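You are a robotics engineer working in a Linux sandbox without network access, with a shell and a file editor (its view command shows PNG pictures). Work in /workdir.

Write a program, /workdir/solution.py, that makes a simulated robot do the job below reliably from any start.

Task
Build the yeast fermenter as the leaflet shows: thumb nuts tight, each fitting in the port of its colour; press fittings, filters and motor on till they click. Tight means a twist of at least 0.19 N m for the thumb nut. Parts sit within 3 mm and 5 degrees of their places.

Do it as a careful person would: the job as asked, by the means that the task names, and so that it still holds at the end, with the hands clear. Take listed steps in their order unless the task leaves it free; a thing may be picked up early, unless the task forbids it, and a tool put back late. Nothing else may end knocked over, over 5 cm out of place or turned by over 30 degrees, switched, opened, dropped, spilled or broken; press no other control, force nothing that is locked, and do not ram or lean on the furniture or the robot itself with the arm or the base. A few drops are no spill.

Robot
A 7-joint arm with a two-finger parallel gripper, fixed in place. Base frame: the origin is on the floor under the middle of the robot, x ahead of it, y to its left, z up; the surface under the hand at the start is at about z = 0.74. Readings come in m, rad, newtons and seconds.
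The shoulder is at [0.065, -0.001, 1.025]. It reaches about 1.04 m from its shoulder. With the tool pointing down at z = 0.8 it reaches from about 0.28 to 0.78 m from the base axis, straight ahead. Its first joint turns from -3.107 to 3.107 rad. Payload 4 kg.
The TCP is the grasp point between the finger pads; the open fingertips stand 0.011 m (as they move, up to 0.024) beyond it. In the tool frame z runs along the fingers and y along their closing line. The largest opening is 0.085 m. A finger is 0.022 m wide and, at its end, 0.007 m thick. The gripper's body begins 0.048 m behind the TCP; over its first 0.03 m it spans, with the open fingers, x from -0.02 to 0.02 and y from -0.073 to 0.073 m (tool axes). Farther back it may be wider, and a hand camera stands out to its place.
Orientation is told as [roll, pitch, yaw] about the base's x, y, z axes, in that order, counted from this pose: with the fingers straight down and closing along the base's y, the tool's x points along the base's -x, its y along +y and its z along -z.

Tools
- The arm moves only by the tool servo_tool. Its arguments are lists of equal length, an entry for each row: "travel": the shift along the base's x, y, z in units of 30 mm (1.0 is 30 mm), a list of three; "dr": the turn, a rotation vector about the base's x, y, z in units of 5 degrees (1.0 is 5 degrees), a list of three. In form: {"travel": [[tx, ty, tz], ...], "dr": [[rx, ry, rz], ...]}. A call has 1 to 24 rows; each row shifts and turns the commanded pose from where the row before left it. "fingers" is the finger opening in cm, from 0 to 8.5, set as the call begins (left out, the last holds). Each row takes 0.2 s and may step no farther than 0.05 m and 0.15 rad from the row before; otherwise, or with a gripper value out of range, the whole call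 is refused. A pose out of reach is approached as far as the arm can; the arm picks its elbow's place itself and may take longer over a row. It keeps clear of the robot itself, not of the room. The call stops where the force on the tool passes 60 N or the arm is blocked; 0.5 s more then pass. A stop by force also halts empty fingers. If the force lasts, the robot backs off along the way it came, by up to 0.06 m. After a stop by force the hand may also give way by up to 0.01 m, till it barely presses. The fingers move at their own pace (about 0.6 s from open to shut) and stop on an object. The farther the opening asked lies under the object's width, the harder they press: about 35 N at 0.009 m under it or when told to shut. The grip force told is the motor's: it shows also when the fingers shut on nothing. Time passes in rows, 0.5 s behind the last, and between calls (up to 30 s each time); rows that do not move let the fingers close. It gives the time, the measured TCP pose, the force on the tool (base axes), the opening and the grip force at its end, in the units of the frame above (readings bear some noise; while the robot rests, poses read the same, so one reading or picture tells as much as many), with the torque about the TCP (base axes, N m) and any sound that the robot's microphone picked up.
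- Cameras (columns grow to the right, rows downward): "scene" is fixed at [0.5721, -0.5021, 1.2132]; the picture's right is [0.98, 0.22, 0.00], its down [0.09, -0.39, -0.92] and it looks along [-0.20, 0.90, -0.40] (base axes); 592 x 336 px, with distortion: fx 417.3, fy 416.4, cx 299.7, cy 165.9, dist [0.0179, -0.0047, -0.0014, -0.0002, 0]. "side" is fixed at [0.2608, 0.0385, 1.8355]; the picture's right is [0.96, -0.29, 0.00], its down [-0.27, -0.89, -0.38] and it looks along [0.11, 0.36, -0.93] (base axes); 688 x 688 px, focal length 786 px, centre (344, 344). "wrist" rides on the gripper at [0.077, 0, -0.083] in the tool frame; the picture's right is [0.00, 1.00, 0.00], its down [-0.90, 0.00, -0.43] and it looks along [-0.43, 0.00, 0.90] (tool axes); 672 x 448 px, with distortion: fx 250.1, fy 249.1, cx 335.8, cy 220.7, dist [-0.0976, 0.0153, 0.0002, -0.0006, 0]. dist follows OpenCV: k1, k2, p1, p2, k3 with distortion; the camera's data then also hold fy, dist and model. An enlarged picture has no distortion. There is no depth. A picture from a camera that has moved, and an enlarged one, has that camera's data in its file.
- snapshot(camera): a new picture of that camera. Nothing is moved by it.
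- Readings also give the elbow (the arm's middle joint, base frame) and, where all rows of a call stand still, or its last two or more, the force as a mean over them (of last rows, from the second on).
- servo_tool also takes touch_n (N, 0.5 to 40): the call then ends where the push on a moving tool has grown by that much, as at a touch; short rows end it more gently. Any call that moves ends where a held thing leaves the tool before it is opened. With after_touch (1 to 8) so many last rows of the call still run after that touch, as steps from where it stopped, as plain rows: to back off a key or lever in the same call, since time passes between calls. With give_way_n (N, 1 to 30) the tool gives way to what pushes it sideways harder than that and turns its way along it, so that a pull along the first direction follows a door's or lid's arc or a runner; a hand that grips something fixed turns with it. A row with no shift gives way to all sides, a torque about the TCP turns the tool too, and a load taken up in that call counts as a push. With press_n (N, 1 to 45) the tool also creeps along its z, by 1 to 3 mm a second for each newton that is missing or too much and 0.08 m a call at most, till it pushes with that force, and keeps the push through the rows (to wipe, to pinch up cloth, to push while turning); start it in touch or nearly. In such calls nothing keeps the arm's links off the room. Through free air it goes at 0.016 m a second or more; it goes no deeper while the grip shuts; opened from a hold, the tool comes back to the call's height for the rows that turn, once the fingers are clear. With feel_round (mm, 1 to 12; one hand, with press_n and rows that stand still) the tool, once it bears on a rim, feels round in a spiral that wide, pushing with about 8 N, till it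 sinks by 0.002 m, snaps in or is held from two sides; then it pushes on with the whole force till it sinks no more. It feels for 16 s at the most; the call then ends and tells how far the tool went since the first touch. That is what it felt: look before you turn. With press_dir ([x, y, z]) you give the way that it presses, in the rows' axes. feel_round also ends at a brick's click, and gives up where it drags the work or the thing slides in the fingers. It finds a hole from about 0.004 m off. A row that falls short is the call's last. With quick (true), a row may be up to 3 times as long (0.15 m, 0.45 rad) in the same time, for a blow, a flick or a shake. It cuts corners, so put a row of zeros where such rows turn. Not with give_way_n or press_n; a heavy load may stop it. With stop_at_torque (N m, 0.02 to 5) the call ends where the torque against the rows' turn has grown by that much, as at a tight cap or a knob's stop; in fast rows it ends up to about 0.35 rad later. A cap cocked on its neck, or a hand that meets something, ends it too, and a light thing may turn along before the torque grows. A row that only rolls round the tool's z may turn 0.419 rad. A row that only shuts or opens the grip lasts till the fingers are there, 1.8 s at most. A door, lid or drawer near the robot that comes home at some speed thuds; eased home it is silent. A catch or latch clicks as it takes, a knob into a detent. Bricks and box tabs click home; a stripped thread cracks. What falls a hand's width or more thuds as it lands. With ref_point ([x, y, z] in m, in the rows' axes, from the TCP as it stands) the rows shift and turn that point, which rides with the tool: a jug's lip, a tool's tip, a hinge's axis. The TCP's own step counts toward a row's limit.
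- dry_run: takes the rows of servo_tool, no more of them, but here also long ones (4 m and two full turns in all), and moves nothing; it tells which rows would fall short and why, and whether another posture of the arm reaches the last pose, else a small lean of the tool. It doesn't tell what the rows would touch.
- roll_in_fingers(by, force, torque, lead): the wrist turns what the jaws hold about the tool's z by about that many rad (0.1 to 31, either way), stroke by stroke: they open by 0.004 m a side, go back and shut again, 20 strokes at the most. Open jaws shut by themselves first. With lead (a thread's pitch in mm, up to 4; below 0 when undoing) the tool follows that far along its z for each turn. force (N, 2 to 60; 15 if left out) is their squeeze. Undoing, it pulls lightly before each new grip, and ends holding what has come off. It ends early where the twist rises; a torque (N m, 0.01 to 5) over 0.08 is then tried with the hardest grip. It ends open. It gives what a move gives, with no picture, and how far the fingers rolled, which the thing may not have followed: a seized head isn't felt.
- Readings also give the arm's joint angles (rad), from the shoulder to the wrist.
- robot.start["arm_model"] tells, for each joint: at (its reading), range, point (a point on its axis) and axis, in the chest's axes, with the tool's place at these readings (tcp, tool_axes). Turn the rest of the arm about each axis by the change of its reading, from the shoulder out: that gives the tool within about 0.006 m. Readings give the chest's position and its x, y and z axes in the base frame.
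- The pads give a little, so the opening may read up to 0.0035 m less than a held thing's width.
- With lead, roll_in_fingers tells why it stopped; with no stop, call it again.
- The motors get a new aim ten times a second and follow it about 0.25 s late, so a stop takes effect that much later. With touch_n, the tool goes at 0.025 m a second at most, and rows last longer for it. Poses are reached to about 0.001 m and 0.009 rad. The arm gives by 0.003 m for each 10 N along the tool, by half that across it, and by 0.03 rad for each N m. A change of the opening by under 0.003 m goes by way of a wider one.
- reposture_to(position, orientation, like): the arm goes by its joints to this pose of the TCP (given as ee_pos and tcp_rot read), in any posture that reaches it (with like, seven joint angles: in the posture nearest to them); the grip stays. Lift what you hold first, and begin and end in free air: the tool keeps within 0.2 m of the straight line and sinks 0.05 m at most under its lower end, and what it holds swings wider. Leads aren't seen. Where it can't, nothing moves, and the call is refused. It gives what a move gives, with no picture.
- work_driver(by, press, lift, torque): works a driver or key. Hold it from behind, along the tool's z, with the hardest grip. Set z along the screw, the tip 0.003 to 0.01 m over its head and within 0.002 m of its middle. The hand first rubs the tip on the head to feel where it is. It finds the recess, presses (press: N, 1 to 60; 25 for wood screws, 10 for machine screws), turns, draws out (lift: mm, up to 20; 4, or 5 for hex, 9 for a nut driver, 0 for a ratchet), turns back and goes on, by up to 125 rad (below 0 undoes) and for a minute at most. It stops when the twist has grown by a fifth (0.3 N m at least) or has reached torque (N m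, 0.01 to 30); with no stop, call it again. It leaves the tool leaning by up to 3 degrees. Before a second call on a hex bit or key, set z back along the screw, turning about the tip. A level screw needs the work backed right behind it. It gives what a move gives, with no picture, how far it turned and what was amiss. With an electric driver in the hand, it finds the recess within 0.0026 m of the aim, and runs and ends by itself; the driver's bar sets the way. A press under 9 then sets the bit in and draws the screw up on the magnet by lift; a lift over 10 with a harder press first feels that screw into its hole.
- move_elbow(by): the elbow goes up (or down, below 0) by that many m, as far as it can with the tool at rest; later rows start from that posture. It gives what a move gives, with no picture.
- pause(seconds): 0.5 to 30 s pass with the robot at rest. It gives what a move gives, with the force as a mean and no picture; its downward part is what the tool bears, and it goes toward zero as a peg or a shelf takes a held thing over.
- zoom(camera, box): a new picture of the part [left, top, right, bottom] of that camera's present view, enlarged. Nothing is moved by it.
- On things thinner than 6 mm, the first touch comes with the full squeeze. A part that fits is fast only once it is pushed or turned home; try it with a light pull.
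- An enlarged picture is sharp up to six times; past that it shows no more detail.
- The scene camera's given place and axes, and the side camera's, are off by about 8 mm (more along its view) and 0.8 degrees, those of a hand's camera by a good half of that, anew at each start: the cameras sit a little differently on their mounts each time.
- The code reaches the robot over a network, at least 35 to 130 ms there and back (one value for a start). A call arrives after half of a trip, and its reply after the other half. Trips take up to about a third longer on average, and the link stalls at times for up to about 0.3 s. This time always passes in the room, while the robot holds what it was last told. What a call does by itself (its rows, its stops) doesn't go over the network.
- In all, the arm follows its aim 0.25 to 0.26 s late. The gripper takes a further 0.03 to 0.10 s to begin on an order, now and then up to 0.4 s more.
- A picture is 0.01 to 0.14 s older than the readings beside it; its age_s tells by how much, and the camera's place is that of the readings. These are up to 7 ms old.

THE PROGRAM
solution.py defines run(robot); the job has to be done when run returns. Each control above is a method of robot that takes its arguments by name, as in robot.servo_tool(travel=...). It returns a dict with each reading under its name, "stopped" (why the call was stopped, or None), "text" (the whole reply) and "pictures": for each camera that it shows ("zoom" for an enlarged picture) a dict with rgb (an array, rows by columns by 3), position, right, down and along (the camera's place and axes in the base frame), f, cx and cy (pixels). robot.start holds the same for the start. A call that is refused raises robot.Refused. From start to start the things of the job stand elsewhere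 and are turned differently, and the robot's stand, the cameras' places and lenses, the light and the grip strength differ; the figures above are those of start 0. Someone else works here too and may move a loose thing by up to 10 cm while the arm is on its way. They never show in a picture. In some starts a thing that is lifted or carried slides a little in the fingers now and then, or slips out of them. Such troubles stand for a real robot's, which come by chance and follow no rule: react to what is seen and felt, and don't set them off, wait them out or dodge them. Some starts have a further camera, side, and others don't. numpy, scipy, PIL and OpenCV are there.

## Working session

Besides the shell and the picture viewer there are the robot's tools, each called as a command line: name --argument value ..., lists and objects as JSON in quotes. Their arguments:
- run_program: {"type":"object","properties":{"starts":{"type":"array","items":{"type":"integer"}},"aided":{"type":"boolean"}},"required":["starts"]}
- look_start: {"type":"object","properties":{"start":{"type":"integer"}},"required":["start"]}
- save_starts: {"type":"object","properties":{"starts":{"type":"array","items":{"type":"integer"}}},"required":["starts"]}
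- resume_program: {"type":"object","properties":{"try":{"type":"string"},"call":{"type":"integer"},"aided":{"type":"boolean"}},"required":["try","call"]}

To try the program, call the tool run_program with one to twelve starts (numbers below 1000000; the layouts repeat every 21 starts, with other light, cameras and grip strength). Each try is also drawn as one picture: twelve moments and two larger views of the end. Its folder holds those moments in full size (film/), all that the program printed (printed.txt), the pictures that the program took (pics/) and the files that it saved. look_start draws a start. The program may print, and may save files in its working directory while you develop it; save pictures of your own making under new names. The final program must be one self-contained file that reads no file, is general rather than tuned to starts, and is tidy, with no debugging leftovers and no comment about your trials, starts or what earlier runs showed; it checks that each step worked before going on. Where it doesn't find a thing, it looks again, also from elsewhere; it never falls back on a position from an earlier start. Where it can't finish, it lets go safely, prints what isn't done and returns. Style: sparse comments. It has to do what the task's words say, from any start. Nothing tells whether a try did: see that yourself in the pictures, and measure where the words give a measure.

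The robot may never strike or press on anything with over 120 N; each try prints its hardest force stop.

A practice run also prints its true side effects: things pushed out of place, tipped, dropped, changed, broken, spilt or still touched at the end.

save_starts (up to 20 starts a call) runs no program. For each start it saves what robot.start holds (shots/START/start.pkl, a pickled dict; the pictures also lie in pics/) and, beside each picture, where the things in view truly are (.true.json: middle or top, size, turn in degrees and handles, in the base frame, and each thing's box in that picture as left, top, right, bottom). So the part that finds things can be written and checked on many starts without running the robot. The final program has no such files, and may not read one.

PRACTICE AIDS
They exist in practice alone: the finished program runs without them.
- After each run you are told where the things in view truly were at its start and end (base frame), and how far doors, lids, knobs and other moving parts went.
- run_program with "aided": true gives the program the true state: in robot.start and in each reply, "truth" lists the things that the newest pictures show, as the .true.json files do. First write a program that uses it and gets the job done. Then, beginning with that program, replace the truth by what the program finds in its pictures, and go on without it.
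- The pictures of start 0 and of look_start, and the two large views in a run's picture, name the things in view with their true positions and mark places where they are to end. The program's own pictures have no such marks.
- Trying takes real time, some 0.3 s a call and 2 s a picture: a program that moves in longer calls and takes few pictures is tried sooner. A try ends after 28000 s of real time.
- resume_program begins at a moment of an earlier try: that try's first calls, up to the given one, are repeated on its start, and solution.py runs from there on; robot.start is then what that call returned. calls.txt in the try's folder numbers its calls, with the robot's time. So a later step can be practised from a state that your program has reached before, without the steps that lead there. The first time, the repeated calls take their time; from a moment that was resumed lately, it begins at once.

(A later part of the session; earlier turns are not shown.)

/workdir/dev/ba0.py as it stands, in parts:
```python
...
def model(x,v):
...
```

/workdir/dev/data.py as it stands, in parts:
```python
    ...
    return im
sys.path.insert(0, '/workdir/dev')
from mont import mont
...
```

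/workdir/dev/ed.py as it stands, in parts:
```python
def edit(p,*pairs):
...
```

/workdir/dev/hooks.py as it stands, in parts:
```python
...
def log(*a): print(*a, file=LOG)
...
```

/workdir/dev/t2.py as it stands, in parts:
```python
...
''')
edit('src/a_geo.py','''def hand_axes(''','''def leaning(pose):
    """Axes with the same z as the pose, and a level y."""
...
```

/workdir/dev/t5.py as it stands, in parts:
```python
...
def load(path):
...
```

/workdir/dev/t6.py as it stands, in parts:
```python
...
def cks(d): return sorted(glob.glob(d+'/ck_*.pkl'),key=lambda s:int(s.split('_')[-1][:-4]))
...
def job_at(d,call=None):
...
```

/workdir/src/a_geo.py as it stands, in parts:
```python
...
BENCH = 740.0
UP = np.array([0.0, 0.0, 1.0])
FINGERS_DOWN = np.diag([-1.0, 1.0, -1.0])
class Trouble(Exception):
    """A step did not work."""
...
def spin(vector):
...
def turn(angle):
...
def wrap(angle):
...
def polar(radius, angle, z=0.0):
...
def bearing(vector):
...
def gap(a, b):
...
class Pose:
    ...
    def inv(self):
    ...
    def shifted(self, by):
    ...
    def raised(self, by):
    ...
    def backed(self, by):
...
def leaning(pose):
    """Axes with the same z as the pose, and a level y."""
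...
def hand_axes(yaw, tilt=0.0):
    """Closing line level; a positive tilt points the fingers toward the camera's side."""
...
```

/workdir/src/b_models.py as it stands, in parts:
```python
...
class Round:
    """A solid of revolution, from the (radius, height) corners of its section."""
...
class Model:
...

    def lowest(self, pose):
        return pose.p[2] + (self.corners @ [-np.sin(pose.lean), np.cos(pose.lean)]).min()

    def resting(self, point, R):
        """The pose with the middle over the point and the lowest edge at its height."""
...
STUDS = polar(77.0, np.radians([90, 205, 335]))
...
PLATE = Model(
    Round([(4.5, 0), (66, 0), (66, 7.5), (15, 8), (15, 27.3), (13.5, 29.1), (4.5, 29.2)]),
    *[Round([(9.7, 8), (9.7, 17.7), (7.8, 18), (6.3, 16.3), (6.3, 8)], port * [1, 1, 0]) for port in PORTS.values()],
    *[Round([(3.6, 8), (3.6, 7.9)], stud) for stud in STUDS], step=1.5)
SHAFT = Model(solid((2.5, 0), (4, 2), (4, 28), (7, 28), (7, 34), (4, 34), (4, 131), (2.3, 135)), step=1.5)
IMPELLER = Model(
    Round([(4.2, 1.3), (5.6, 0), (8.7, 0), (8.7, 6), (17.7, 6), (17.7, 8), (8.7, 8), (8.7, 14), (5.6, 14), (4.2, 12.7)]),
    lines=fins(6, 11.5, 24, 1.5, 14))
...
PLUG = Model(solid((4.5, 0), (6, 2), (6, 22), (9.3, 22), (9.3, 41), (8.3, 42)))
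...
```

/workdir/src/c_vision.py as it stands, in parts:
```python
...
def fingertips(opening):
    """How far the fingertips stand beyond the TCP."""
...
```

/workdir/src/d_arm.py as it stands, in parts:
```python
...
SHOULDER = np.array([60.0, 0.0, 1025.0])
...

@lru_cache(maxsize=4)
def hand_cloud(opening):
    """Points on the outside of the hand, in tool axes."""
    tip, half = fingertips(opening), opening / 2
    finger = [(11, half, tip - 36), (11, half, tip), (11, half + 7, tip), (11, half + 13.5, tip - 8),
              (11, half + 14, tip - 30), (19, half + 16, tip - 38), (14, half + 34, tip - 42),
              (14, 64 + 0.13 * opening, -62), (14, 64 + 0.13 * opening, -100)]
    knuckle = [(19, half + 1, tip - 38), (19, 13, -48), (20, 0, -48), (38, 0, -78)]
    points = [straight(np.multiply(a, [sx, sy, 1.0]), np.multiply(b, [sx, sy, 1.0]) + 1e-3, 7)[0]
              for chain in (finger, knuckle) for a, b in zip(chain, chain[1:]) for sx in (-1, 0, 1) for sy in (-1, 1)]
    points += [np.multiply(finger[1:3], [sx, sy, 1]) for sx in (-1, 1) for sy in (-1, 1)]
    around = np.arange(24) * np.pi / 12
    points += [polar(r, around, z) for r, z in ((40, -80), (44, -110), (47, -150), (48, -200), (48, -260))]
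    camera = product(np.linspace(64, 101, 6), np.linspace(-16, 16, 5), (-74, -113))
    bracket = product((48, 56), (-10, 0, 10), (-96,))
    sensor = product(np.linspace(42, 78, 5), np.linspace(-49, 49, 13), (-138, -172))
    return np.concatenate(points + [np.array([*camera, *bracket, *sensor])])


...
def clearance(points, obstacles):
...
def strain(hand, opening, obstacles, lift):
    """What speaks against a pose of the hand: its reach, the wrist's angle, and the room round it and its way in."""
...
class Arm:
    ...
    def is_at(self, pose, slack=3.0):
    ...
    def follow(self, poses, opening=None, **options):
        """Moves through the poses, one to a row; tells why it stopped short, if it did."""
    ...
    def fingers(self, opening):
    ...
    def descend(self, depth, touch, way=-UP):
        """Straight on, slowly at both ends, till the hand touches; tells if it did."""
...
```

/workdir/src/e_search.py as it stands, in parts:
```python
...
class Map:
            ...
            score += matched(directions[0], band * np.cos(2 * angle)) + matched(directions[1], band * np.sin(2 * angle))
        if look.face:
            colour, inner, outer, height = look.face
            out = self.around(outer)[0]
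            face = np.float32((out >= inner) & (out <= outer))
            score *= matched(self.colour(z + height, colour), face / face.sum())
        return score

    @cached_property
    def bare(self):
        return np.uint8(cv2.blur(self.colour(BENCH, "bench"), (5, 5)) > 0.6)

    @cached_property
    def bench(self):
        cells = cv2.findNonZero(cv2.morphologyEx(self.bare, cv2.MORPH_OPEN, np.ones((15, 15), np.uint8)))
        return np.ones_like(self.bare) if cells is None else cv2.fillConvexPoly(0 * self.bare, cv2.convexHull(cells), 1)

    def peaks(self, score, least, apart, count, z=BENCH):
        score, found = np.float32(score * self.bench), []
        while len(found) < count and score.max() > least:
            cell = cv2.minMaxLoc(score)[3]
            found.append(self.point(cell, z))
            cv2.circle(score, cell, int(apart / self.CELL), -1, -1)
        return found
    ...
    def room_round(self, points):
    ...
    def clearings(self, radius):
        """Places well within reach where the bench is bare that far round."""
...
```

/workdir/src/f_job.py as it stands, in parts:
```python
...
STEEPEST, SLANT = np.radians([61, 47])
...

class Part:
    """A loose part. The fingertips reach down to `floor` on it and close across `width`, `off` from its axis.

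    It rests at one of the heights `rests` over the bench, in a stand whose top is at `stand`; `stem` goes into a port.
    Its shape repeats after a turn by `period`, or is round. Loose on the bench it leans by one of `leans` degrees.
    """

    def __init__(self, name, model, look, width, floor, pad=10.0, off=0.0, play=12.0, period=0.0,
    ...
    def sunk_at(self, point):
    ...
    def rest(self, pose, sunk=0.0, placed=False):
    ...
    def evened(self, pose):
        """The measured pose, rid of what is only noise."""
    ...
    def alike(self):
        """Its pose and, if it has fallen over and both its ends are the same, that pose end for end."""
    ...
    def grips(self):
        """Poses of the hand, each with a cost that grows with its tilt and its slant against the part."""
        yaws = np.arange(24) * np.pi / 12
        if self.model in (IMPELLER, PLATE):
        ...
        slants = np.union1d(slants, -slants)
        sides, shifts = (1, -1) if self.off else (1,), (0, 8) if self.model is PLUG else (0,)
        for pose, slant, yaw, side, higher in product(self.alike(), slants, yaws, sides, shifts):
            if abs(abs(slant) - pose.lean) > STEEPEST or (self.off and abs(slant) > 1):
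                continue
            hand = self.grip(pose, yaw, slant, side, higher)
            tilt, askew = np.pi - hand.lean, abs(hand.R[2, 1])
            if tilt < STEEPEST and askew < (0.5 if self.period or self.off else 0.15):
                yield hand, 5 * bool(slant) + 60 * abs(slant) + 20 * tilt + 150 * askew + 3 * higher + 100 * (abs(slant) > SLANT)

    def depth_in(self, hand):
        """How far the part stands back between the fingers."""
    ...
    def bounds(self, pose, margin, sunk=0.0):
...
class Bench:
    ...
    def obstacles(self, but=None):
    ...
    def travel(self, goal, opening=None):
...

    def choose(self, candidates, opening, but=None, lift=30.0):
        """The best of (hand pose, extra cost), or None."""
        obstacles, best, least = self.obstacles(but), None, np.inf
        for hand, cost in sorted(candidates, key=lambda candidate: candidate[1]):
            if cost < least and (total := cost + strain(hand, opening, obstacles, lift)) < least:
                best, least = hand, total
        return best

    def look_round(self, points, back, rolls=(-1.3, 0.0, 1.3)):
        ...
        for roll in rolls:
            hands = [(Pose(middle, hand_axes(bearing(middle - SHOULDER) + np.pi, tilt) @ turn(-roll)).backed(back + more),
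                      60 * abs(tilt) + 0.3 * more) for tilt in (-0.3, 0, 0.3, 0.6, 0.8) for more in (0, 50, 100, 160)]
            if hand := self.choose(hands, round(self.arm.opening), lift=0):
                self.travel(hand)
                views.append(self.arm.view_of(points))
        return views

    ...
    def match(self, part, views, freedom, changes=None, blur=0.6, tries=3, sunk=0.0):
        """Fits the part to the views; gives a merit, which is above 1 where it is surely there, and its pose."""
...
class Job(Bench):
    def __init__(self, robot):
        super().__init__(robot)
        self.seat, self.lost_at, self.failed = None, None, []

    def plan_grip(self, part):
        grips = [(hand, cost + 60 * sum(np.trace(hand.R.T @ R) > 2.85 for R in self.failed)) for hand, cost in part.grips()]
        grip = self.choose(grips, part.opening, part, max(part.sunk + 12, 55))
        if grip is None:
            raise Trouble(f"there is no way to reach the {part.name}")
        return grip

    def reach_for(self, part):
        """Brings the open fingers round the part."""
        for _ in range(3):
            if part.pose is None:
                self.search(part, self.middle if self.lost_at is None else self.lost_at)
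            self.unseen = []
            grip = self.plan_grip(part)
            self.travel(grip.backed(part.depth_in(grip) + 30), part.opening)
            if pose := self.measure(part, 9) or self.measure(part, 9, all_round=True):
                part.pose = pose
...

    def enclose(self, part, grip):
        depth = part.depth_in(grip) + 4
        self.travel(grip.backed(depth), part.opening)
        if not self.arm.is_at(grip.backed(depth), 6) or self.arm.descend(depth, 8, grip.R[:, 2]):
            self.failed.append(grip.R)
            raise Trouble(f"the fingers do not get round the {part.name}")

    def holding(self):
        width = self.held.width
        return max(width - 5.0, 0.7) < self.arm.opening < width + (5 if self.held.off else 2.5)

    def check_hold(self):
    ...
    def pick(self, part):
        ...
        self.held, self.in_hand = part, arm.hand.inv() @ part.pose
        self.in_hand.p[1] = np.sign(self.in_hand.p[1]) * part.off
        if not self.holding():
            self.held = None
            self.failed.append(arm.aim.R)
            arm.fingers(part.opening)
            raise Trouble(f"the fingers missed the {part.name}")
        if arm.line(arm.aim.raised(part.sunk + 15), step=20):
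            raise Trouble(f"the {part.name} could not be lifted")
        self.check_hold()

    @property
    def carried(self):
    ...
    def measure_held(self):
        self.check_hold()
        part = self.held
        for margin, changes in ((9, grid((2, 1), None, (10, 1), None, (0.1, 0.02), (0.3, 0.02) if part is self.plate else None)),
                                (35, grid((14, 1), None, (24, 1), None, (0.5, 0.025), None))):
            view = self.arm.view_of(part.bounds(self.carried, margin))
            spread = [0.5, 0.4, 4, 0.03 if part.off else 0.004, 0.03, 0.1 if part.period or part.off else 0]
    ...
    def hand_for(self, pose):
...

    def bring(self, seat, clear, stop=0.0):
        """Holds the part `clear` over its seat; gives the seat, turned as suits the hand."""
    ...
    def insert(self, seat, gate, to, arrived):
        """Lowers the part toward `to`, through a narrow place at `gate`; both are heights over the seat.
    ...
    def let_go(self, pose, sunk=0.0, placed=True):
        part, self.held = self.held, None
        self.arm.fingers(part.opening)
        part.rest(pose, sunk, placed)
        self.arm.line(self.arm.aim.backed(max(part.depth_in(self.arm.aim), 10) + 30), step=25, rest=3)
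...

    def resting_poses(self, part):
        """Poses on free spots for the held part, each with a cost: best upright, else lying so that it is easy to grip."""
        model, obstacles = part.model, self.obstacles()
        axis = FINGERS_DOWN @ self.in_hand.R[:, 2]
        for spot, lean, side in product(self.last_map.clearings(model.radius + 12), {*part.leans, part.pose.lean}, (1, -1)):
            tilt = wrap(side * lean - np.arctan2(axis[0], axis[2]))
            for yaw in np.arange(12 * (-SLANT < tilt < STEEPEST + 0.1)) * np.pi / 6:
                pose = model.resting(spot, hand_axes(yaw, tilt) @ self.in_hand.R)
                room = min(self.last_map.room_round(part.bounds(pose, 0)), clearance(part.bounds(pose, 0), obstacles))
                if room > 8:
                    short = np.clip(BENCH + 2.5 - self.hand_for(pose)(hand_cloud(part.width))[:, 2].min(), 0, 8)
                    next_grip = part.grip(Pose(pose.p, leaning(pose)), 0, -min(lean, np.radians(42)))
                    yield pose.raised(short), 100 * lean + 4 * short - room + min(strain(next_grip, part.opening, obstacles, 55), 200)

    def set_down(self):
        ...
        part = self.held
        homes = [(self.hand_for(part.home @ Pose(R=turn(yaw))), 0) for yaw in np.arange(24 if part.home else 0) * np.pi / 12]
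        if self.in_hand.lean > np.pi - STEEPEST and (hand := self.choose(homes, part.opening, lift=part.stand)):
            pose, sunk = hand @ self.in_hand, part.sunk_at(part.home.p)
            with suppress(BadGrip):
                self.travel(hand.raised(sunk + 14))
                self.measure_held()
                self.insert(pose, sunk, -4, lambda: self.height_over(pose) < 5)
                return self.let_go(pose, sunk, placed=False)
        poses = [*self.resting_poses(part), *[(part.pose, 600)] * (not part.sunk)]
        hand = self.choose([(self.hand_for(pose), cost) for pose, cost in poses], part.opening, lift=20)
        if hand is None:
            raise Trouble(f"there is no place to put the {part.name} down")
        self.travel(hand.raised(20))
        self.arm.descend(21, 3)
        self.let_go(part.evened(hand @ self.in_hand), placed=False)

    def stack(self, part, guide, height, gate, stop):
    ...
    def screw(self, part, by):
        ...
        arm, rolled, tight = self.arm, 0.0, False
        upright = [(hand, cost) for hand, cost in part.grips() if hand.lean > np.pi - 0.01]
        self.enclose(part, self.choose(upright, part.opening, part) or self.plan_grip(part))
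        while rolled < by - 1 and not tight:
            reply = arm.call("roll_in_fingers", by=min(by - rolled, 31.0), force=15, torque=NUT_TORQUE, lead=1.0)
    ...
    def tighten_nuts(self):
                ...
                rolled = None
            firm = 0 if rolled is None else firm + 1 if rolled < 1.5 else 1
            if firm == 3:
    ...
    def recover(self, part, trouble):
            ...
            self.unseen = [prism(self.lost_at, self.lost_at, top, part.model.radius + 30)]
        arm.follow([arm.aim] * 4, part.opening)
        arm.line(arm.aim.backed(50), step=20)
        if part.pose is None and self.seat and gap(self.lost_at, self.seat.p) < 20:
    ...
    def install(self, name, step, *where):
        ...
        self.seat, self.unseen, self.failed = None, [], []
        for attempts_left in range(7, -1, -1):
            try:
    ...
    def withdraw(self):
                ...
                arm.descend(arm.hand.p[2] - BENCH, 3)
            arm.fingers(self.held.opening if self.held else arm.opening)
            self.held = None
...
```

```bash
cd /workdir && cp -r src dev/src_backup5 && cat > /tmp/e.py <<'E'
import sys; sys.path.insert(0,'/workdir/dev')
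from ed import edit
edit('/workdir/src/d_arm.py',
"""    sensor = product(np.linspace(42, 78, 5), np.linspace(-49, 49, 13), (-138, -172))
    return np.concatenate(points + [np.array([*camera, *bracket, *sensor])])""",
"""    sensor = product(np.linspace(42, 78, 5), np.linspace(-49, 49, 13), (-138, -172))
    connector = product((-48, -58), (-14, -7, 0, 7, 14), (-79, -118))
    return np.concatenate(points + [np.array([*camera, *bracket, *sensor, *connector])])""")
edit('/workdir/src/b_models.py',
"""    *[Round([(3.6, 8), (3.6, 7.9)], stud) for stud in STUDS], step=1.5)
""","""    *[Round([(3.6, 8), (3.6, 7.9)], stud) for stud in STUDS], step=1.5)
PLATE.posts += [(share * stud, 13, 8) for stud in STUDS for share in (0.85, 1)]
""")
edit('/workdir/src/f_job.py',
"""        sides, shifts = (1, -1) if self.off else (1,), (0, 8) if self.model is PLUG else (0,)
        for pose, slant, yaw, side, higher in product(self.alike(), slants, yaws, sides, shifts):
            if abs(abs(slant) - pose.lean) > STEEPEST or (self.off and abs(slant) > 1):
                continue
""","""        sides, shifts = (1, -1) if self.off else (1,), [0, 8] if self.model is PLUG else [0]
        shifts += [*np.arange(-25, -self.floor - 1, -20)]
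        for pose, slant, yaw, side, higher in product(self.alike(), slants, yaws, sides, shifts):
            if abs(abs(slant) - pose.lean) > STEEPEST or (self.off and abs(slant) > 1) or (higher < 0 and abs(slant) < 1.1):
                continue
""",
"""                yield hand, 5 * bool(slant) + 60 * abs(slant) + 20 * tilt + 150 * askew + 3 * higher + 100 * (abs(slant) > SLANT)
""","""                yield hand, (5 * bool(slant) + 60 * abs(slant) + 20 * tilt + 150 * askew + max(3 * higher, -0.4 * higher)
                             + 100 * (abs(slant) > SLANT))
""",
"""        width = self.held.width
        return max(width - 5.0, 0.7) < self.arm.opening < width + (5 if self.held.off else 2.5)
""","""        part = self.held
        by_the_stem = self.in_hand.inv().p[2] < part.floor
        return max(0 if by_the_stem else part.width - 5.0, 0.7) < self.arm.opening < part.width + (5 if part.off else 2.5)
""",
"""firm = 0 if rolled is None else firm + 1 if rolled < 1.5 else 1""","""firm = firm + 1 if rolled is not None and rolled < 1.5 else 0""")
E
python3 /tmp/e.py; cat dev/data.py | head -20; grep -h -B1 -A1 "inspect.*True" runs/022_start*/log.txt runs/023_start*/log.txt | grep -A1 inspect | cut -c1-170 | grep -v "^--" | paste - - | awk '{$1=$1};1' | cut -c1-230
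```

```text
import pickle, glob, sys, time, os
exec(''.join(open(f).read() for f in sorted(glob.glob('/workdir/src/*.py'))))
np.set_printoptions(precision=2, suppress=True, linewidth=200)
def records(path):
    out = []
    with open(path + '/views.pkl', 'rb') as f:
        while True:
            try: out.append(pickle.load(f))
            except EOFError: return out
def mkview(r, mount=None):
    c, pic, p, R, op, mp, mR = r
    pic = dict(pic, rgb=cv2.imdecode(pic['rgb'], 1))
    v = View(pic, Pose(p, R), mount or Pose(mp, mR), op); v.call = c; v.rgb = pic['rgb']
    return v
def overlay(v, model, pose, hiding=(), im=None):
    if im is None: im = (255*(v.rgb/255.)**0.8).astype(np.uint8)[...,::-1].copy()
    P, T = v.outline(model, pose, hiding)
    if len(P):
        sc = v.scale(pose(P.mean(0))); px, n, w = v.snap(pose(P), T@pose.R.T, max(1.2, 0.3*sc)); uv = v.project(pose(P))
        ok = (abs(((uv-px)*n).sum(1)) < 0.9*max(1, 0.3*sc)) & (w > 0.4)
inspect upper impeller @175 [417. -28.] True merit=1.24/0.85 [415.35 -26.86 740. ] lean=0 az=0 err=[0.35 0.14 0. ] ttilt=0 choose upper impeller roll=1.1 tilt=0 room=7.3 reach=105
inspect gasket @414 [438. 239.] True merit=2.87/0.86 [436.81 240.07 749.53] lean=8 az=-48 err=[0.4 0.41 0.47] ttilt=8 choose gasket roll=-1.4 tilt=8 room=21.5 reach=208
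inspect gasket @454 [438. 243.] True merit=2.93/0.88 [437.05 242.93 749.62] lean=9 az=-45 err=[-0.31 0.3 0.56] ttilt=8 choose gasket roll=-1.4 tilt=9 room=21.7 reach=204
inspect head plate @514 [384. 224.] True merit=1.53/0.84 [384.25 223.95 740. ] lean=0 az=-0 err=[-0.52 0.17 0.6 ] ttilt=0 choose head plate roll=0.0 tilt=0 room=30.0 reach=144
inspect nut 1 @574 [361. 112.] True merit=1.52/0.68 [361.2 111.64 740. ] lean=0 az=-0 err=[0.2 0.64 0.5 ] ttilt=0 choose nut 1 roll=0.4 tilt=0 room=15.9 reach=70
inspect shaft @105 [517. 223.] True merit=1.32/0.73 [472.27 171.22 776.5 ] lean=104 az=43 err=[ 1.33 0.53 -0.31] ttilt=105 choose shaft None
inspect lower impeller @163 [383. -19.] True merit=1.35/0.85 [381.38 -19.16 740. ] lean=0 az=0 err=[0.38 0.84 0. ] ttilt=180 choose lower impeller roll=-1.4 tilt=0 room=11.0 reach=71
inspect lower impeller @195 [383. -19.] True merit=1.30/0.82 [381.5 -19.26 740. ] lean=0 az=0 err=[0.5 0.74 0. ] ttilt=180 choose lower impeller roll=-1.4 tilt=0 room=10.9 reach=71
inspect lower impeller @227 [382. -19.] True merit=1.26/0.85 [381.55 -19.39 740. ] lean=0 az=0 err=[0.55 0.61 0. ] ttilt=180 choose lower impeller roll=-1.4 tilt=0 room=10.8 reach=71
inspect lower impeller @261 [383. -19.] True merit=1.31/0.84 [381.54 -19.34 740. ] lean=0 az=0 err=[0.54 0.66 0. ] ttilt=180 choose lower impeller roll=-1.4 tilt=0 room=10.8 reach=71
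inspect lower impeller @293 [381. -19.] True merit=1.30/0.84 [381.49 -19.37 740. ] lean=0 az=0 err=[0.49 0.63 0. ] ttilt=180 choose lower impeller roll=-1.4 tilt=0 room=10.9 reach=71
inspect lower impeller @325 [382. -19.] True merit=1.19/0.77 [381.5 -19.42 740. ] lean=0 az=0 err=[0.5 0.58 0. ] ttilt=180 choose lower impeller roll=-1.4 tilt=0 room=10.9 reach=71
inspect lower impeller @359 [384. -19.] True merit=1.37/0.86 [381.4 -19.25 740. ] lean=0 az=0 err=[0.4 0.75 0. ] ttilt=180 choose lower impeller roll=-1.4 tilt=0 room=11.0 reach=71
inspect spacer @424 [442. -15.] True merit=1.46/0.87 [444.83 -14.32 771.66] lean=0 az=-0 err=[-0.17 0.68 -0.34] ttilt=0 choose spacer roll=0.2 tilt=0 room=5.6 reach=139
inspect spacer @548 [500. 110.] True merit=1.21/0.75 [503.42 109.7 797.81] lean=0 az=-0 err=[ 0.42 -0.3 -0.19] ttilt=0 choose spacer roll=0.3 tilt=0 room=8.1 reach=215
inspect upper impeller @654 [383. -81.] True merit=1.22/0.83 [382.4 -80.6 747.55] lean=0 az=0 err=[ 0.4 0.4 -0.45] ttilt=0 choose upper impeller roll=-1.0 tilt=0 room=6.0 reach=82
inspect upper impeller @710 [381. -19.] True merit=1.18/0.82 [381.57 -19.31 740. ] lean=0 az=0 err=[0.57 0.69 0. ] ttilt=180 choose upper impeller roll=-1.4 tilt=0 room=10.8 reach=71
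inspect upper impeller @742 [383. -19.] True merit=1.25/0.83 [381.46 -19.36 740. ] lean=0 az=0 err=[0.46 0.64 0. ] ttilt=180 choose upper impeller roll=-1.4 tilt=0 room=10.9 reach=71
inspect cage @989 [605. 471.] True merit=1.60/0.72 [605.3 470.96 740. ] lean=0 az=0 err=[ 0.3 -0.04 0. ] ttilt=0 choose cage roll=0.9 tilt=0 room=30.0 reach=35
inspect nut 1 @1100 [325. 118.] True merit=1.42/0.64 [324.64 117.62 740. ] lean=0 az=0 err=[-0.36 0.62 0.5 ] ttilt=0 choose nut 1 roll=0.9 tilt=0 room=19.1 reach=39
inspect nut 3 @1353 [350. 50.] True merit=1.54/0.69 [349.58 49.91 740. ] lean=0 az=0 err=[-0.42 -0.09 0.5 ] ttilt=0 choose nut 3 roll=-0.6 tilt=0 room=22.3 reach=43
inspect shaft @110 [361. 471.] True merit=1.31/0.72 [404.79 407.44 777.49] lean=105 az=127 err=[-0.1 -0.18 0.17] ttilt=105 choose shaft roll=1.1 tilt=15 room=12.6 reach=118
inspect shaft @191 [243. 341.] True merit=1.25/0.69 [189.61 368.76 748.82] lean=92 az=-28 err=[1.29 3.31 0.34] ttilt=92 choose shaft roll=1.8 tilt=58 room=15.5 reach=134
inspect shaft @260 [249. 338.] True merit=1.39/0.77 [189.75 366.69 749.88] lean=93 az=-28 err=[1.44 1.32 0.85] ttilt=92 choose shaft roll=1.8 tilt=59 room=15.5 reach=132
inspect shaft @329 [275. 324.] True merit=1.26/0.69 [189.96 368.73 749.24] lean=92 az=-28 err=[1.56 3.17 0.54] ttilt=92 choose shaft roll=1.8 tilt=58 room=15.4 reach=133
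inspect glass @1245 [457. 767.] True merit=1.42/0.43 [406.17 796.64 804.17] lean=92 az=-40 err=[-14.71 345.32 -11.93] ttilt=16 choose glass roll=1.4 tilt=56 room=1.1 reach=37
inspect lower impeller @104 [390. 208.] True merit=1.36/0.86 [390.03 208.7 747.7 ] lean=0 az=0 err=[ 0.03 -0.3 -0.3 ] ttilt=0 choose lower impeller roll=-0.7 tilt=0 room=6.1 reach=139
inspect gasket @228 [-62. 584.] True merit=2.21/0.66 [-61.21 583.53 740. ] lean=0 az=-0 err=[-0.21 -0.47 0. ] ttilt=0 choose gasket roll=-0.1 tilt=0 room=30.0 reach=128
inspect nut 3 @460 [332. 333.] True merit=1.26/0.57 [304.73 336.16 740. ] lean=0 az=-0 err=[-0.27 0.16 0.5 ] ttilt=0 choose nut 3 None
inspect green probe @285 [623. 207.] True merit=1.55/0.85 [574.31 253.39 746.39] lean=88 az=-46 err=[-0.17 0.21 0.2 ] ttilt=88 choose green probe None
inspect red probe @420 [620. 11.] True merit=1.67/0.92 [676.61 -26.41 745.9 ] lean=88 az=147 err=[ 0.28 -0.2 0.16] ttilt=88 choose red probe None
inspect orange filter @792 [605. 92.] True merit=1.28/0.76 [589.94 77.32 755.25] lean=91 az=48 choose orange filter roll=0.7 tilt=1 room=15.6 reach=170
inspect orange filter @845 [248. 617.] True merit=1.30/0.75 [260.71 609.69 754.99] lean=90 az=141 choose orange filter roll=1.2 tilt=15 room=30.0 reach=38
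inspect orange filter @915 [112. 536.] True merit=1.26/0.75 [ 96.72 538.45 770.24] lean=131 az=-15 choose orange filter roll=1.4 tilt=56 room=30.0 reach=147
inspect upper impeller @145 [579. -77.] True merit=1.29/0.83 [579.21 -76.52 740. ] lean=0 az=0 err=[ 0.21 -0.52 0. ] ttilt=0 choose upper impeller roll=-0.9 tilt=0 room=30.0 reach=200
inspect upper impeller @180 [579. -77.] True merit=1.33/0.86 [579.08 -76.43 740. ] lean=0 az=0 err=[ 0.08 -0.43 0. ] ttilt=0 choose upper impeller roll=-0.9 tilt=0 room=30.0 reach=200
inspect upper impeller @218 [579. -77.] True merit=1.36/0.83 [578.89 -76.35 740. ] lean=0 az=0 err=[-0.11 -0.35 0. ] ttilt=0 choose upper impeller roll=-0.9 tilt=0 room=30.0 reach=201
inspect upper impeller @255 [579. -76.] True merit=1.29/0.84 [579.01 -76.43 740. ] lean=0 az=0 err=[ 0.01 -0.43 0. ] ttilt=0 choose upper impeller roll=-0.9 tilt=0 room=30.0 reach=200
inspect upper impeller @292 [579. -77.] True merit=1.29/0.85 [579.11 -76.38 740. ] lean=0 az=0 err=[ 0.11 -0.38 0. ] ttilt=0 choose upper impeller roll=-0.9 tilt=0 room=30.0 reach=200
inspect upper impeller @330 [579. -77.] True merit=1.30/0.85 [579.12 -76.32 740. ] lean=0 az=0 err=[ 0.12 -0.32 0. ] ttilt=0 choose upper impeller roll=-0.9 tilt=0 room=30.0 reach=200
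inspect yellow probe @276 [ 257. -498.] True merit=1.35/0.74 [ 317.91 -525.92 748.48] lean=90 az=155 err=[ 0.01 0.02 -0.11] ttilt=90 choose yellow probe None
inspect green probe @339 [ 346. -519.] True merit=1.52/0.84 [ 282.12 -541.75 755.69] lean=93 az=20 err=[-0.1 -0.56 -0.63] ttilt=93 choose green probe roll=1.3 tilt=27 room=0.8 reach=142
inspect orange filter @704 [-111. -588.] True merit=1.17/0.72 [ -93.92 -600.48 755.46] lean=91 az=143 choose orange filter roll=1.2 tilt=57 room=15.8 reach=145
inspect orange filter @842 [-111. -587.] True merit=1.12/0.69 [ -93.69 -600.41 755.46] lean=91 az=143 choose orange filter roll=1.2 tilt=57 room=15.7 reach=146
inspect plug @629 [490. -77.] True merit=1.41/0.79 [506.71 -62.97 749.27] lean=90 az=-142 choose plug None
inspect lower impeller @328 [471. -48.] True merit=1.27/0.84 [470.78 -48.25 740. ] lean=0 az=0 err=[-0.22 -0.25 0. ] ttilt=0 choose lower impeller roll=1.5 tilt=5 room=5.8 reach=165
inspect lower impeller @363 [471. -48.] True merit=1.21/0.82 [470.73 -48.29 740. ] lean=0 az=0 err=[-0.27 -0.29 0. ] ttilt=0 choose lower impeller roll=1.5 tilt=5 room=5.7 reach=165
inspect lower impeller @402 [471. -48.] True merit=1.26/0.83 [470.73 -48.13 740. ] lean=0 az=0 err=[-0.27 -0.13 0. ] ttilt=0 choose lower impeller roll=1.5 tilt=5 room=5.9 reach=165
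inspect lower impeller @445 [471. -48.] True merit=1.26/0.79 [470.57 -48.27 740. ] lean=0 az=0 err=[-0.43 -0.27 0. ] ttilt=0 choose lower impeller roll=1.5 tilt=5 room=5.7 reach=165
inspect lower impeller @480 [471. -48.] True merit=1.30/0.84 [470.75 -48.2 740. ] lean=0 az=0 err=[-0.25 -0.2 0. ] ttilt=0 choose lower impeller roll=1.5 tilt=5 room=5.8 reach=165
inspect lower impeller @515 [470. -48.] True merit=1.25/0.82 [470.8 -48.16 740. ] lean=0 az=0 err=[-0.2 -0.16 0. ] ttilt=0 choose lower impeller roll=1.5 tilt=5 room=5.9 reach=165
inspect spacer @574 [ 418. -131.] True merit=1.44/0.81 [ 418.02 -130.95 740. ] lean=0 az=0 err=[0.02 0.05 0. ] ttilt=0 choose spacer None
inspect upper impeller @635 [415. -46.] True merit=1.40/0.86 [415.2 -46.23 740. ] lean=0 az=0 err=[ 0.2 -0.23 0. ] ttilt=0 choose upper impeller roll=-1.6 tilt=5 room=4.0 reach=108
inspect cage @748 [516. 420.] True merit=1.39/0.62 [516.02 419.34 740. ] lean=0 az=0 err=[0.02 0.34 0. ] ttilt=0 choose cage roll=-0.0 tilt=0 room=30.0 reach=97
inspect upper impeller @136 [342. 211.] True merit=1.38/0.00 [342.58 209.48 749.82] lean=8 az=110 err=[ 0.25 0.39 -0.25] ttilt=8 choose upper impeller roll=0.9 tilt=8 room=8.3 reach=117
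inspect nut 1 @217 [374. -5.] True merit=1.56/0.00 [373.81 -4.66 740. ] lean=0 az=-0 err=[-0.19 0.34 0.5 ] ttilt=0 choose nut 1 roll=-1.2 tilt=5 room=16.1 reach=64
inspect glass @148 [341. 523.] True merit=1.99/0.00 [341.12 522.79 740. ] lean=0 az=-0 err=[ 0.12 -0.21 0. ] ttilt=0 choose glass roll=-0.0 tilt=0 room=30.0 reach=120
inspect green probe @332 [518. 371.] True merit=1.25/0.00 [584.66 360.36 749.1 ] lean=90 az=172 err=[0.39 1.22 1.1 ] ttilt=88 choose green probe None
inspect head plate @219 [387. 85.] True merit=1.51/0.00 [387.13 84.45 740. ] lean=0 az=-0 err=[-0.57 -0.5 0.6 ] ttilt=0 choose head plate roll=0.3 tilt=0 room=30.0 reach=88Traceback (most recent call last):
  File "/tmp/e.py", line 3, in <module>
    edit('/workdir/src/d_arm.py',
    ~~~~^^^^^^^^^^^^^^^^^^^^^^^^^
    """    sensor = product(np.linspace(42, 78, 5), np.linspace(-49, 49, 13), (-138, -172))
    ^^^^^^^^^^^^^^^^^^^^^^^^^^^^^^^^^^^^^^^^^^^^^^^^^^^^^^^^^^^^^^^^^^^^^^^^^^^^^^^^^^^^^^^
    ...<2 lines>...
        connector = product((-48, -58), (-14, -7, 0, 7, 14), (-79, -118))
        ^^^^^^^^^^^^^^^^^^^^^^^^^^^^^^^^^^^^^^^^^^^^^^^^^^^^^^^^^^^^^^^^^
        return np.concatenate(points + [np.array([*camera, *bracket, *sensor, *connector])])""")
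        ^^^^^^^^^^^^^^^^^^^^^^^^^^^^^^^^^^^^^^^^^^^^^^^^^^^^^^^^^^^^^^^^^^^^^^^^^^^^^^^^^^^^^^^^
  File "/workdir/dev/ed.py", line 2, in edit
    s=open('/workdir/'+p).read()
      ~~~~^^^^^^^^^^^^^^^
FileNotFoundError: [Errno 2] No such file or directory: '/workdir//workdir/src/d_arm.py'
```

```bash
cd /workdir && sed -i "s#'/workdir/src/#'src/#" /tmp/e.py && python3 /tmp/e.py && cat > dev/t8.py <<'E'
# real landing poses: is there a grip?
exec(open('/workdir/dev/t6.py').read())
import re
def cases():
    for d in sorted(glob.glob('/workdir/runs/02[2-9]_start*')):
        if not os.path.exists(d+'/log.txt'): continue
        L=open(d+'/log.txt').read().split('\n')
        for a,b in zip(L,L[1:]):
            m=re.match(r' inspect (.*) @(\d+) .* True merit=\S+ \[(.*?)\] lean=(\S+) az=(\S+)',a)
            if m and 'None' in b: yield d,m[1],int(m[2]),Pose([float(x) for x in m[3].split()],turn(np.radians(float(m[5])))@spin([0,np.radians(float(m[4])),0]))
if __name__=='__main__':
  for d,n,c,pose in cases():
    job=job_at(d,c); p=job.parts[n]; p.rest(pose)
    try:
        g=job.plan_grip(p); ih=g.inv()@p.pose
        r=f'tilt={180-np.degrees(g.lean):.0f} slant={180-np.degrees(ih.lean):.0f} at={ih.inv().p[2]:.0f} room={clearance(g(hand_cloud(p.opening)),job.obstacles(p)):.1f}'
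    except Trouble: r='NONE'
    print(d[-12:],n,c,pose.p.round(),r, 'own room',round(clearance(p.bounds(pose,0),job.obstacles(p)),1))
E
python3 dev/t8.py
```

```text
/022_start12 shaft 105 [472. 171. 776.] NONE own room -5.7
s/022_start3 nut 3 460 [305. 336. 740.] tilt=18 slant=18 at=30 room=0.7 own room 0.9
s/022_start4 green probe 285 [574. 253. 746.] NONE own room -1.7
s/022_start4 red probe 420 [677. -26. 746.] tilt=17 slant=105 at=12 room=5.0 own room 0.6
s/022_start7 yellow probe 276 [ 318. -526.  748.] tilt=15 slant=75 at=123 room=4.6 own room 14.9
s/022_start8 plug 629 [507. -63. 749.] tilt=15 slant=75 at=18 room=1.7 own room 15.7
s/022_start9 spacer 574 [ 418. -131.  740.] NONE own room 5.7
023_start104 green probe 332 [585. 360. 749.] tilt=15 slant=75 at=58 room=5.0 own room 16.0
```

```bash
cd /workdir && cat > dev/t9.py <<'E'
# random landing poses: how many can be gripped / dragged?
exec(open('/workdir/dev/t6.py').read())
from collections import Counter
def surface(p,pose):
    c=p.model.rounds[0].corners; c=c[c[:,0]>0]; pts=[]
    for (r,z),(r2,z2) in zip(c,np.r_[c[1:],c[-1:]]):
        for s in np.linspace(0,1,2+int(abs(z2-z)/8)): pts.append(polar(r+(r2-r)*s,np.arange(12)*np.pi/6,z+(z2-z)*s))
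    if p.model is IMPELLER: pts.append(polar(24,np.arange(6)*np.pi/3,7))
    return pose(np.concatenate(pts))
def samples(seed,starts,per=1):
    rng=np.random.default_rng(seed)
    for s in starts:
        d=f'/workdir/runs/023_start{s}'
        for ck in cks(d)[1:]:
            st=pickle.load(open(ck,'rb')); n=st['tag']
            if n not in ('shaft','lower impeller','spacer','nut 1','nut 3','yellow probe','green probe','plug','condenser','sparger','orange filter','motor'): continue
            job=job_at(d,st['count']); p=job.parts[n]; home=p.pose
            obs=job.obstacles(p)
            for k in range(per):
                pt=home.p+(job.base.pose.p-home.p)*rng.uniform(0.1,0.9)+rng.normal(0,35,3); pt[2]=BENCH
                lean=rng.choice(p.leans) if p.model is not IMPELLER else 0
                pose=p.model.resting(pt,turn(rng.uniform(0,6.3))@spin([0,lean,0])); wall=False
                way=polar(1.0,rng.uniform(0,6.3))
                while clearance(surface(p,pose),obs)<0.3: pose=pose.shifted(way); wall=True
                p.rest(pose); yield s,job,p,wall
if __name__=='__main__':
    C=Counter()
    for s,job,p,wall in samples(int(sys.argv[1]),range(100,112)[int(sys.argv[1])%2::2],3):
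        try: job.plan_grip(p); r='ok'
        except Trouble: r='NONE'
        C[p.name,wall,r]+=1
    for n in dict.fromkeys(k[0] for k in C): print(n,'free',C[n,False,'NONE'],'/',C[n,False,'NONE']+C[n,False,'ok'],'wall',C[n,True,'NONE'],'/',C[n,True,'NONE']+C[n,True,'ok'])
E
(time python3 dev/t9.py 0 > /tmp/o0) 2>&1 | grep real & python3 dev/t9.py 1 > /tmp/o1; wait; paste /tmp/o0 /tmp/o1
```

```text
real	1m26.979s
shaft free 0 / 2 wall 2 / 16	shaft free 0 / 2 wall 7 / 16
lower impeller free 0 / 6 wall 1 / 12	lower impeller free 0 / 2 wall 3 / 16
spacer free 0 / 8 wall 6 / 10	spacer free 3 / 10 wall 4 / 8
nut 1 free 2 / 9 wall 6 / 9	nut 1 free 1 / 6 wall 8 / 12
nut 3 free 2 / 5 wall 5 / 13	nut 3 free 2 / 10 wall 3 / 8
yellow probe free 0 / 1 wall 4 / 17	yellow probe free 1 / 5 wall 2 / 13
green probe free 0 / 1 wall 3 / 17	green probe free 0 / 1 wall 2 / 17
plug free 0 / 4 wall 5 / 11	plug free 4 / 8 wall 5 / 10
condenser free 0 / 3 wall 3 / 12	condenser free 0 / 2 wall 7 / 16
sparger free 0 / 1 wall 4 / 14	sparger free 1 / 3 wall 4 / 15
orange filter free 2 / 7 wall 3 / 8	orange filter free 2 / 7 wall 7 / 11
motor free 0 / 7 wall 2 / 8	motor free 1 / 8 wall 1 / 10
```

```bash
cd /workdir && cp dev/src_backup5/f_job.py src/f_job.py && cat > /tmp/e.py <<'E'
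import sys; sys.path.insert(0,'/workdir/dev')
from ed import edit
edit('src/a_geo.py',
"""    def lowest(self, pose):
""","""    @cached_property
    def skin(self):
        sides = [np.linspace(a, b, 2 + int(gap(a, b) / 4)) for r in self.rounds for a, b in zip(r.corners, r.corners[1:])]
        radii, heights = np.concatenate([self.corners, *sides]).T
        return polar(radii[:, None], np.arange(12) * np.pi / 6, heights[:, None]).reshape(-1, 3)

    def lowest(self, pose):
""")
edit('src/d_arm.py',"@lru_cache(maxsize=4)\ndef hand_cloud","@lru_cache(maxsize=100)\ndef hand_cloud")
edit('src/f_job.py',
"""class Part:
""","""class Choice(NamedTuple):
    hand: Pose
    opening: float
    cost: float = 0.0
    makeshift: bool = False


class Part:
""",
"""        \"\"\"Poses of the hand, each with a cost that grows with its tilt and its slant against the part.\"\"\"
""","""        \"\"\"The usual grips; their cost grows with the hand's tilt and its slant against the part.\"\"\"
""",
"""                yield hand, 5 * bool(slant) + 60 * abs(slant) + 20 * tilt + 150 * askew + 3 * higher + 100 * (abs(slant) > SLANT)
""","""                cost = 5 * bool(slant) + 60 * abs(slant) + 20 * tilt + 150 * askew + 3 * higher + 100 * (abs(slant) > SLANT)
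                yield Choice(hand, self.opening, cost)

    def pinches(self):
        \"\"\"Makeshift grips, across the part or end to end, that serve to take it out of a tight spot.\"\"\"
        skin, axis, half = self.pose(self.model.skin), self.pose.R[:, 2], self.model.height / 2
        yaws = bearing(axis) + np.arange(24 * (self.model.radius < 30)) * np.pi / 12
        for yaw, tilt, roll in product(yaws, np.radians(np.arange(-60, 61, 15)), (0, -0.22, 0.22)):
            R = hand_axes(yaw, tilt) @ spin([roll, 0, 0])
            along = abs(R[:, 1] @ axis)
            heights = [0] if along > 0.97 else np.linspace(4 - half, half - 4, 2 + int(half / 7)) if along < 0.23 else []
            for height, shift, depth in product(heights, (0, -7, 7), (2.5, 7)):
                tips = self.pose((half + height) * UP) + R @ [shift, 0, depth]
                x, y, z = ((skin - tips) @ R).T
                width = 2 * abs(y[(abs(x) < 13) & (z < 2)]).max(initial=0)
                if 3 < width < 70 and z[abs(x) < 22].min() > -55:
                    cost = 200 + 20 * abs(tilt) + 90 * abs(roll) + 0.4 * abs(height) + 2 * abs(shift) - 3 * depth + 100 * along * (1 - along)
                    yield Choice(Pose(tips, R).backed(fingertips(width)), round(width + 7), cost, True)
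""",
"""    def choose(self, candidates, opening, but=None, lift=30.0):
        \"\"\"The best of (hand pose, extra cost), or None.\"\"\"
        obstacles, best, least = self.obstacles(but), None, np.inf
        for hand, cost in sorted(candidates, key=lambda candidate: candidate[1]):
            if cost < least and (total := cost + strain(hand, opening, obstacles, lift)) < least:
                best, least = hand, total
        return best
""","""    def choose(self, choices, but=None, lift=30.0):
        obstacles, best, least = self.obstacles(but), None, np.inf
        for choice in sorted(choices, key=lambda choice: choice.cost):
            if choice.cost < least and (total := choice.cost + strain(choice.hand, choice.opening, obstacles, lift)) < least:
                best, least = choice, total
        return best
""",
"""            hands = [(Pose(middle, hand_axes(bearing(middle - SHOULDER) + np.pi, tilt) @ turn(-roll)).backed(back + more),
                      60 * abs(tilt) + 0.3 * more) for tilt in (-0.3, 0, 0.3, 0.6, 0.8) for more in (0, 50, 100, 160)]
            if hand := self.choose(hands, round(self.arm.opening), lift=0):
                self.travel(hand)
""","""            places = [Choice(Pose(middle, hand_axes(bearing(middle - SHOULDER) + np.pi, tilt) @ turn(-roll)).backed(back + more),
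                             round(self.arm.opening), 60 * abs(tilt) + 0.3 * more)
                      for tilt in (-0.3, 0, 0.3, 0.6, 0.8) for more in (0, 50, 100, 160)]
            if place := self.choose(places, lift=0):
                self.travel(place.hand)
""",
"""        self.seat, self.lost_at, self.failed = None, None, []

    def plan_grip(self, part):
        grips = [(hand, cost + 60 * sum(np.trace(hand.R.T @ R) > 2.85 for R in self.failed)) for hand, cost in part.grips()]
        grip = self.choose(grips, part.opening, part, max(part.sunk + 12, 55))
        if grip is None:
            raise Trouble(f"there is no way to reach the {part.name}")
        return grip
""","""        self.grip, self.seat, self.lost_at, self.failed = None, None, None, []

    def plan_grip(self, part):
        def best(grips):
            misses = [(grip, sum(np.trace(grip.hand.R.T @ R) > 2.85 for R in self.failed)) for grip in grips]
            return self.choose([grip._replace(cost=grip.cost + 60 * n) for grip, n in misses], part, max(part.sunk + 12, 55))

        grip = (not self.failed and best(part.grips())) or best([*part.grips(), *part.pinches()])
        if grip is None:
            raise Trouble(f"there is no way to reach the {part.name}")
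        return grip
""",
"""            self.travel(grip.backed(part.depth_in(grip) + 30), part.opening)
""","""            self.travel(grip.hand.backed(part.depth_in(grip.hand) + 30), grip.opening)
""",
"""        depth = part.depth_in(grip) + 4
        self.travel(grip.backed(depth), part.opening)
        if not self.arm.is_at(grip.backed(depth), 6) or self.arm.descend(depth, 8, grip.R[:, 2]):
            self.failed.append(grip.R)
""","""        self.grip, hand, depth = grip, grip.hand, part.depth_in(grip.hand) + 4
        self.travel(hand.backed(depth), grip.opening)
        if not self.arm.is_at(hand.backed(depth), 6) or self.arm.descend(depth, 8, hand.R[:, 2]):
            self.failed.append(hand.R)
""",
"""        width = self.held.width
        return max(width - 5.0, 0.7) < self.arm.opening < width + (5 if self.held.off else 2.5)
""","""        if self.grip.makeshift:
            return 1 < self.arm.opening < self.grip.opening - 3
        width = self.held.width
        return max(width - 5.0, 0.7) < self.arm.opening < width + (5 if self.held.off else 2.5)
""",
"""        self.in_hand.p[1] = np.sign(self.in_hand.p[1]) * part.off
        if not self.holding():
            self.held = None
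            self.failed.append(arm.aim.R)
            arm.fingers(part.opening)
""","""        if not self.grip.makeshift:
            self.in_hand.p[1] = np.sign(self.in_hand.p[1]) * part.off
        if not self.holding():
            self.held = None
            self.failed.append(arm.aim.R)
            arm.fingers(self.grip.opening)
""",
"""            raise Trouble(f"the {part.name} could not be lifted")
        self.check_hold()
""","""            raise Trouble(f"the {part.name} could not be lifted")
        self.check_hold()
        self.failed = []
""",
"""        for _ in range(3):
            hands = [(self.hand_for(seat @ Pose(stop * UP, turn(yaw))), 0) for yaw in yaws]
            hand = self.choose(hands, part.opening, lift=clear - stop)
            if hand is None or self.in_hand.lean < np.pi - SLANT:
                break
            self.seat = (hand @ self.in_hand).raised(-stop)
""","""        for _ in range(3):
            place = self.choose([self.placing(seat @ Pose(stop * UP, turn(yaw))) for yaw in yaws], lift=clear - stop)
            if place is None or self.grip.makeshift or self.in_hand.lean < np.pi - SLANT:
                break
            self.seat = (place.hand @ self.in_hand).raised(-stop)
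""",
"""    def bring(self, seat,""","""    def placing(self, pose, cost=0.0):
        return Choice(self.hand_for(pose), self.grip.opening, cost)

    def bring(self, seat,""",
"""        self.arm.fingers(part.opening)
        part.rest(pose, sunk, placed)""","""        self.arm.fingers(self.grip.opening)
        part.rest(pose, sunk, placed)""",
"""    def resting_poses(self, part):
        \"\"\"Poses on free spots for the held part, each with a cost: best upright, else lying so that it is easy to grip.\"\"\"
        model, obstacles = part.model, self.obstacles()
        axis = FINGERS_DOWN @ self.in_hand.R[:, 2]
        for spot, lean, side in product(self.last_map.clearings(model.radius + 12), {*part.leans, part.pose.lean}, (1, -1)):
            tilt = wrap(side * lean - np.arctan2(axis[0], axis[2]))
            for yaw in np.arange(12 * (-SLANT < tilt < STEEPEST + 0.1)) * np.pi / 6:
                pose = model.resting(spot, hand_axes(yaw, tilt) @ self.in_hand.R)
                room = min(self.last_map.room_round(part.bounds(pose, 0)), clearance(part.bounds(pose, 0), obstacles))
                if room > 8:
                    short = np.clip(BENCH + 2.5 - self.hand_for(pose)(hand_cloud(part.width))[:, 2].min(), 0, 8)
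                    next_grip = part.grip(Pose(pose.p, leaning(pose)), 0, -min(lean, np.radians(42)))
                    yield pose.raised(short), 100 * lean + 4 * short - room + min(strain(next_grip, part.opening, obstacles, 55), 200)
""","""    def free_spots(self, part):
        \"\"\"Ways to put the held part on the bare bench: best upright, else lying so that it is easy to grip.\"\"\"
        model, obstacles = part.model, self.obstacles()
        x, y, z = FINGERS_DOWN @ self.in_hand.R[:, 2]
        tilts = [wrap(side * lean - np.arctan2(x, z)) for lean in {*part.leans, part.pose.lean} for side in (1, -1)]
        tilts = [0.0] if abs(y) > 0.7 else [tilt for tilt in tilts if -SLANT < tilt < STEEPEST + 0.1]
        for spot, tilt, yaw in product(self.last_map.clearings(model.radius + 12), tilts, np.arange(12) * np.pi / 6):
            pose = model.resting(spot, hand_axes(yaw, tilt) @ self.in_hand.R)
            room = min(self.last_map.room_round(part.bounds(pose, 0)), clearance(part.bounds(pose, 0), obstacles))
            if room > 8:
                short = np.clip(BENCH + 2.5 - self.hand_for(pose)(hand_cloud(round(self.arm.opening)))[:, 2].min(), 0, 8)
                next_grip = part.grip(Pose(pose.p, leaning(pose)), 0, -min(pose.lean, np.radians(42)))
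                awkward = min(strain(next_grip, part.opening, obstacles, 55), 200)
                yield self.placing(pose.raised(short), 100 * pose.lean + 4 * short - room + awkward)
""",
"""        homes = [(self.hand_for(part.home @ Pose(R=turn(yaw))), 0) for yaw in np.arange(24 if part.home else 0) * np.pi / 12]
        if self.in_hand.lean > np.pi - STEEPEST and (hand := self.choose(homes, part.opening, lift=part.stand)):
            pose, sunk = hand @ self.in_hand, part.sunk_at(part.home.p)
            with suppress(BadGrip):
                self.travel(hand.raised(sunk + 14))
""","""        homeward = part.home and not self.grip.makeshift and self.in_hand.lean > np.pi - STEEPEST
        homes = [self.placing(part.home @ Pose(R=turn(yaw))) for yaw in np.arange(24) * np.pi / 12 if homeward]
        if place := self.choose(homes, lift=part.stand):
            pose, sunk = place.hand @ self.in_hand, part.sunk_at(part.home.p)
            with suppress(BadGrip):
                self.travel(place.hand.raised(sunk + 14))
""",
"""        poses = [*self.resting_poses(part), *[(part.pose, 600)] * (not part.sunk)]
        hand = self.choose([(self.hand_for(pose), cost) for pose, cost in poses], part.opening, lift=20)
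        if hand is None:
            raise Trouble(f"there is no place to put the {part.name} down")
        self.travel(hand.raised(20))
        self.arm.descend(21, 3)
        self.let_go(part.evened(hand @ self.in_hand), placed=False)
""","""        place = self.choose([*self.free_spots(part), *[self.placing(part.pose, 600)] * (not part.sunk)], lift=20)
        if place is None:
            raise Trouble(f"there is no place to put the {part.name} down")
        self.travel(place.hand.raised(20))
        self.arm.descend(21, 3)
        self.let_go(part.evened(place.hand @ self.in_hand), placed=False)
""",
"""        upright = [(hand, cost) for hand, cost in part.grips() if hand.lean > np.pi - 0.01]
        self.enclose(part, self.choose(upright, part.opening, part) or self.plan_grip(part))
""","""        grip = self.choose([grip for grip in part.grips() if grip.hand.lean > np.pi - 0.01], part)
        if grip is None:
            raise Trouble(f"there is no way to reach the {part.name}")
        self.enclose(part, grip)
""",
"""firm = 0 if rolled is None else firm + 1 if rolled < 1.5 else 1""","""firm = firm + 1 if rolled is not None and rolled < 1.5 else 0""",
"""        arm.follow([arm.aim] * 4, part.opening)
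""","""        arm.follow([arm.aim] * 4, self.grip.opening if self.grip else None)
""",
"range(7, -1, -1)","range(9, -1, -1)",
"""self.held.opening if self.held else arm.opening""","""self.grip.opening if self.held else arm.opening""")
E
python3 /tmp/e.py && sed -i 's/g=job.plan_grip(p); ih=g.inv()@p.pose/G=job.plan_grip(p); g=G.hand; ih=g.inv()@p.pose/; s/hand_cloud(p.opening)/hand_cloud(G.opening)/; s/r=f.tilt=/r=f'"'"'{G[1:]} tilt=/' dev/t8.py && time python3 dev/t8.py; (time python3 dev/t9.py 0 > /tmp/o0) 2>&1 | grep real & python3 dev/t9.py 1 > /tmp/o1; wait; paste /tmp/o0 /tmp/o1
```

```text
real	1m8.930s
shaft free 0 / 2 wall 9 / 16	shaft free 1 / 2 wall 10 / 16
lower impeller free 0 / 6 wall 1 / 12	lower impeller free 0 / 2 wall 3 / 16
spacer free 0 / 8 wall 6 / 10	spacer free 3 / 10 wall 4 / 8
nut 1 free 2 / 9 wall 6 / 9	nut 1 free 1 / 6 wall 8 / 12
nut 3 free 2 / 5 wall 5 / 13	nut 3 free 2 / 10 wall 3 / 8
yellow probe free 0 / 1 wall 10 / 17	yellow probe free 2 / 5 wall 10 / 13
green probe free 0 / 1 wall 8 / 17	green probe free 0 / 1 wall 8 / 17
plug free 1 / 4 wall 8 / 11	plug free 5 / 8 wall 7 / 10
condenser free 1 / 3 wall 7 / 12	condenser free 1 / 2 wall 9 / 16
sparger free 1 / 1 wall 6 / 14	sparger free 1 / 3 wall 8 / 15
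orange filter free 2 / 7 wall 3 / 8	orange filter free 2 / 7 wall 7 / 11
motor free 1 / 7 wall 4 / 8	motor free 1 / 8 wall 1 / 10Traceback (most recent call last):
  File "/tmp/e.py", line 3, in <module>
    edit('src/a_geo.py',
    ~~~~^^^^^^^^^^^^^^^^
    """    def lowest(self, pose):
    ^^^^^^^^^^^^^^^^^^^^^^^^^^^^^^
    ...<6 lines>...
        def lowest(self, pose):
        ^^^^^^^^^^^^^^^^^^^^^^^
    """)
    ^^^^
  File "/workdir/dev/ed.py", line 4, in edit
    assert s.count(a)==1,(s.count(a),a)
           ^^^^^^^^^^^^^
AssertionError: (0, '    def lowest(self, pose):\n')
```

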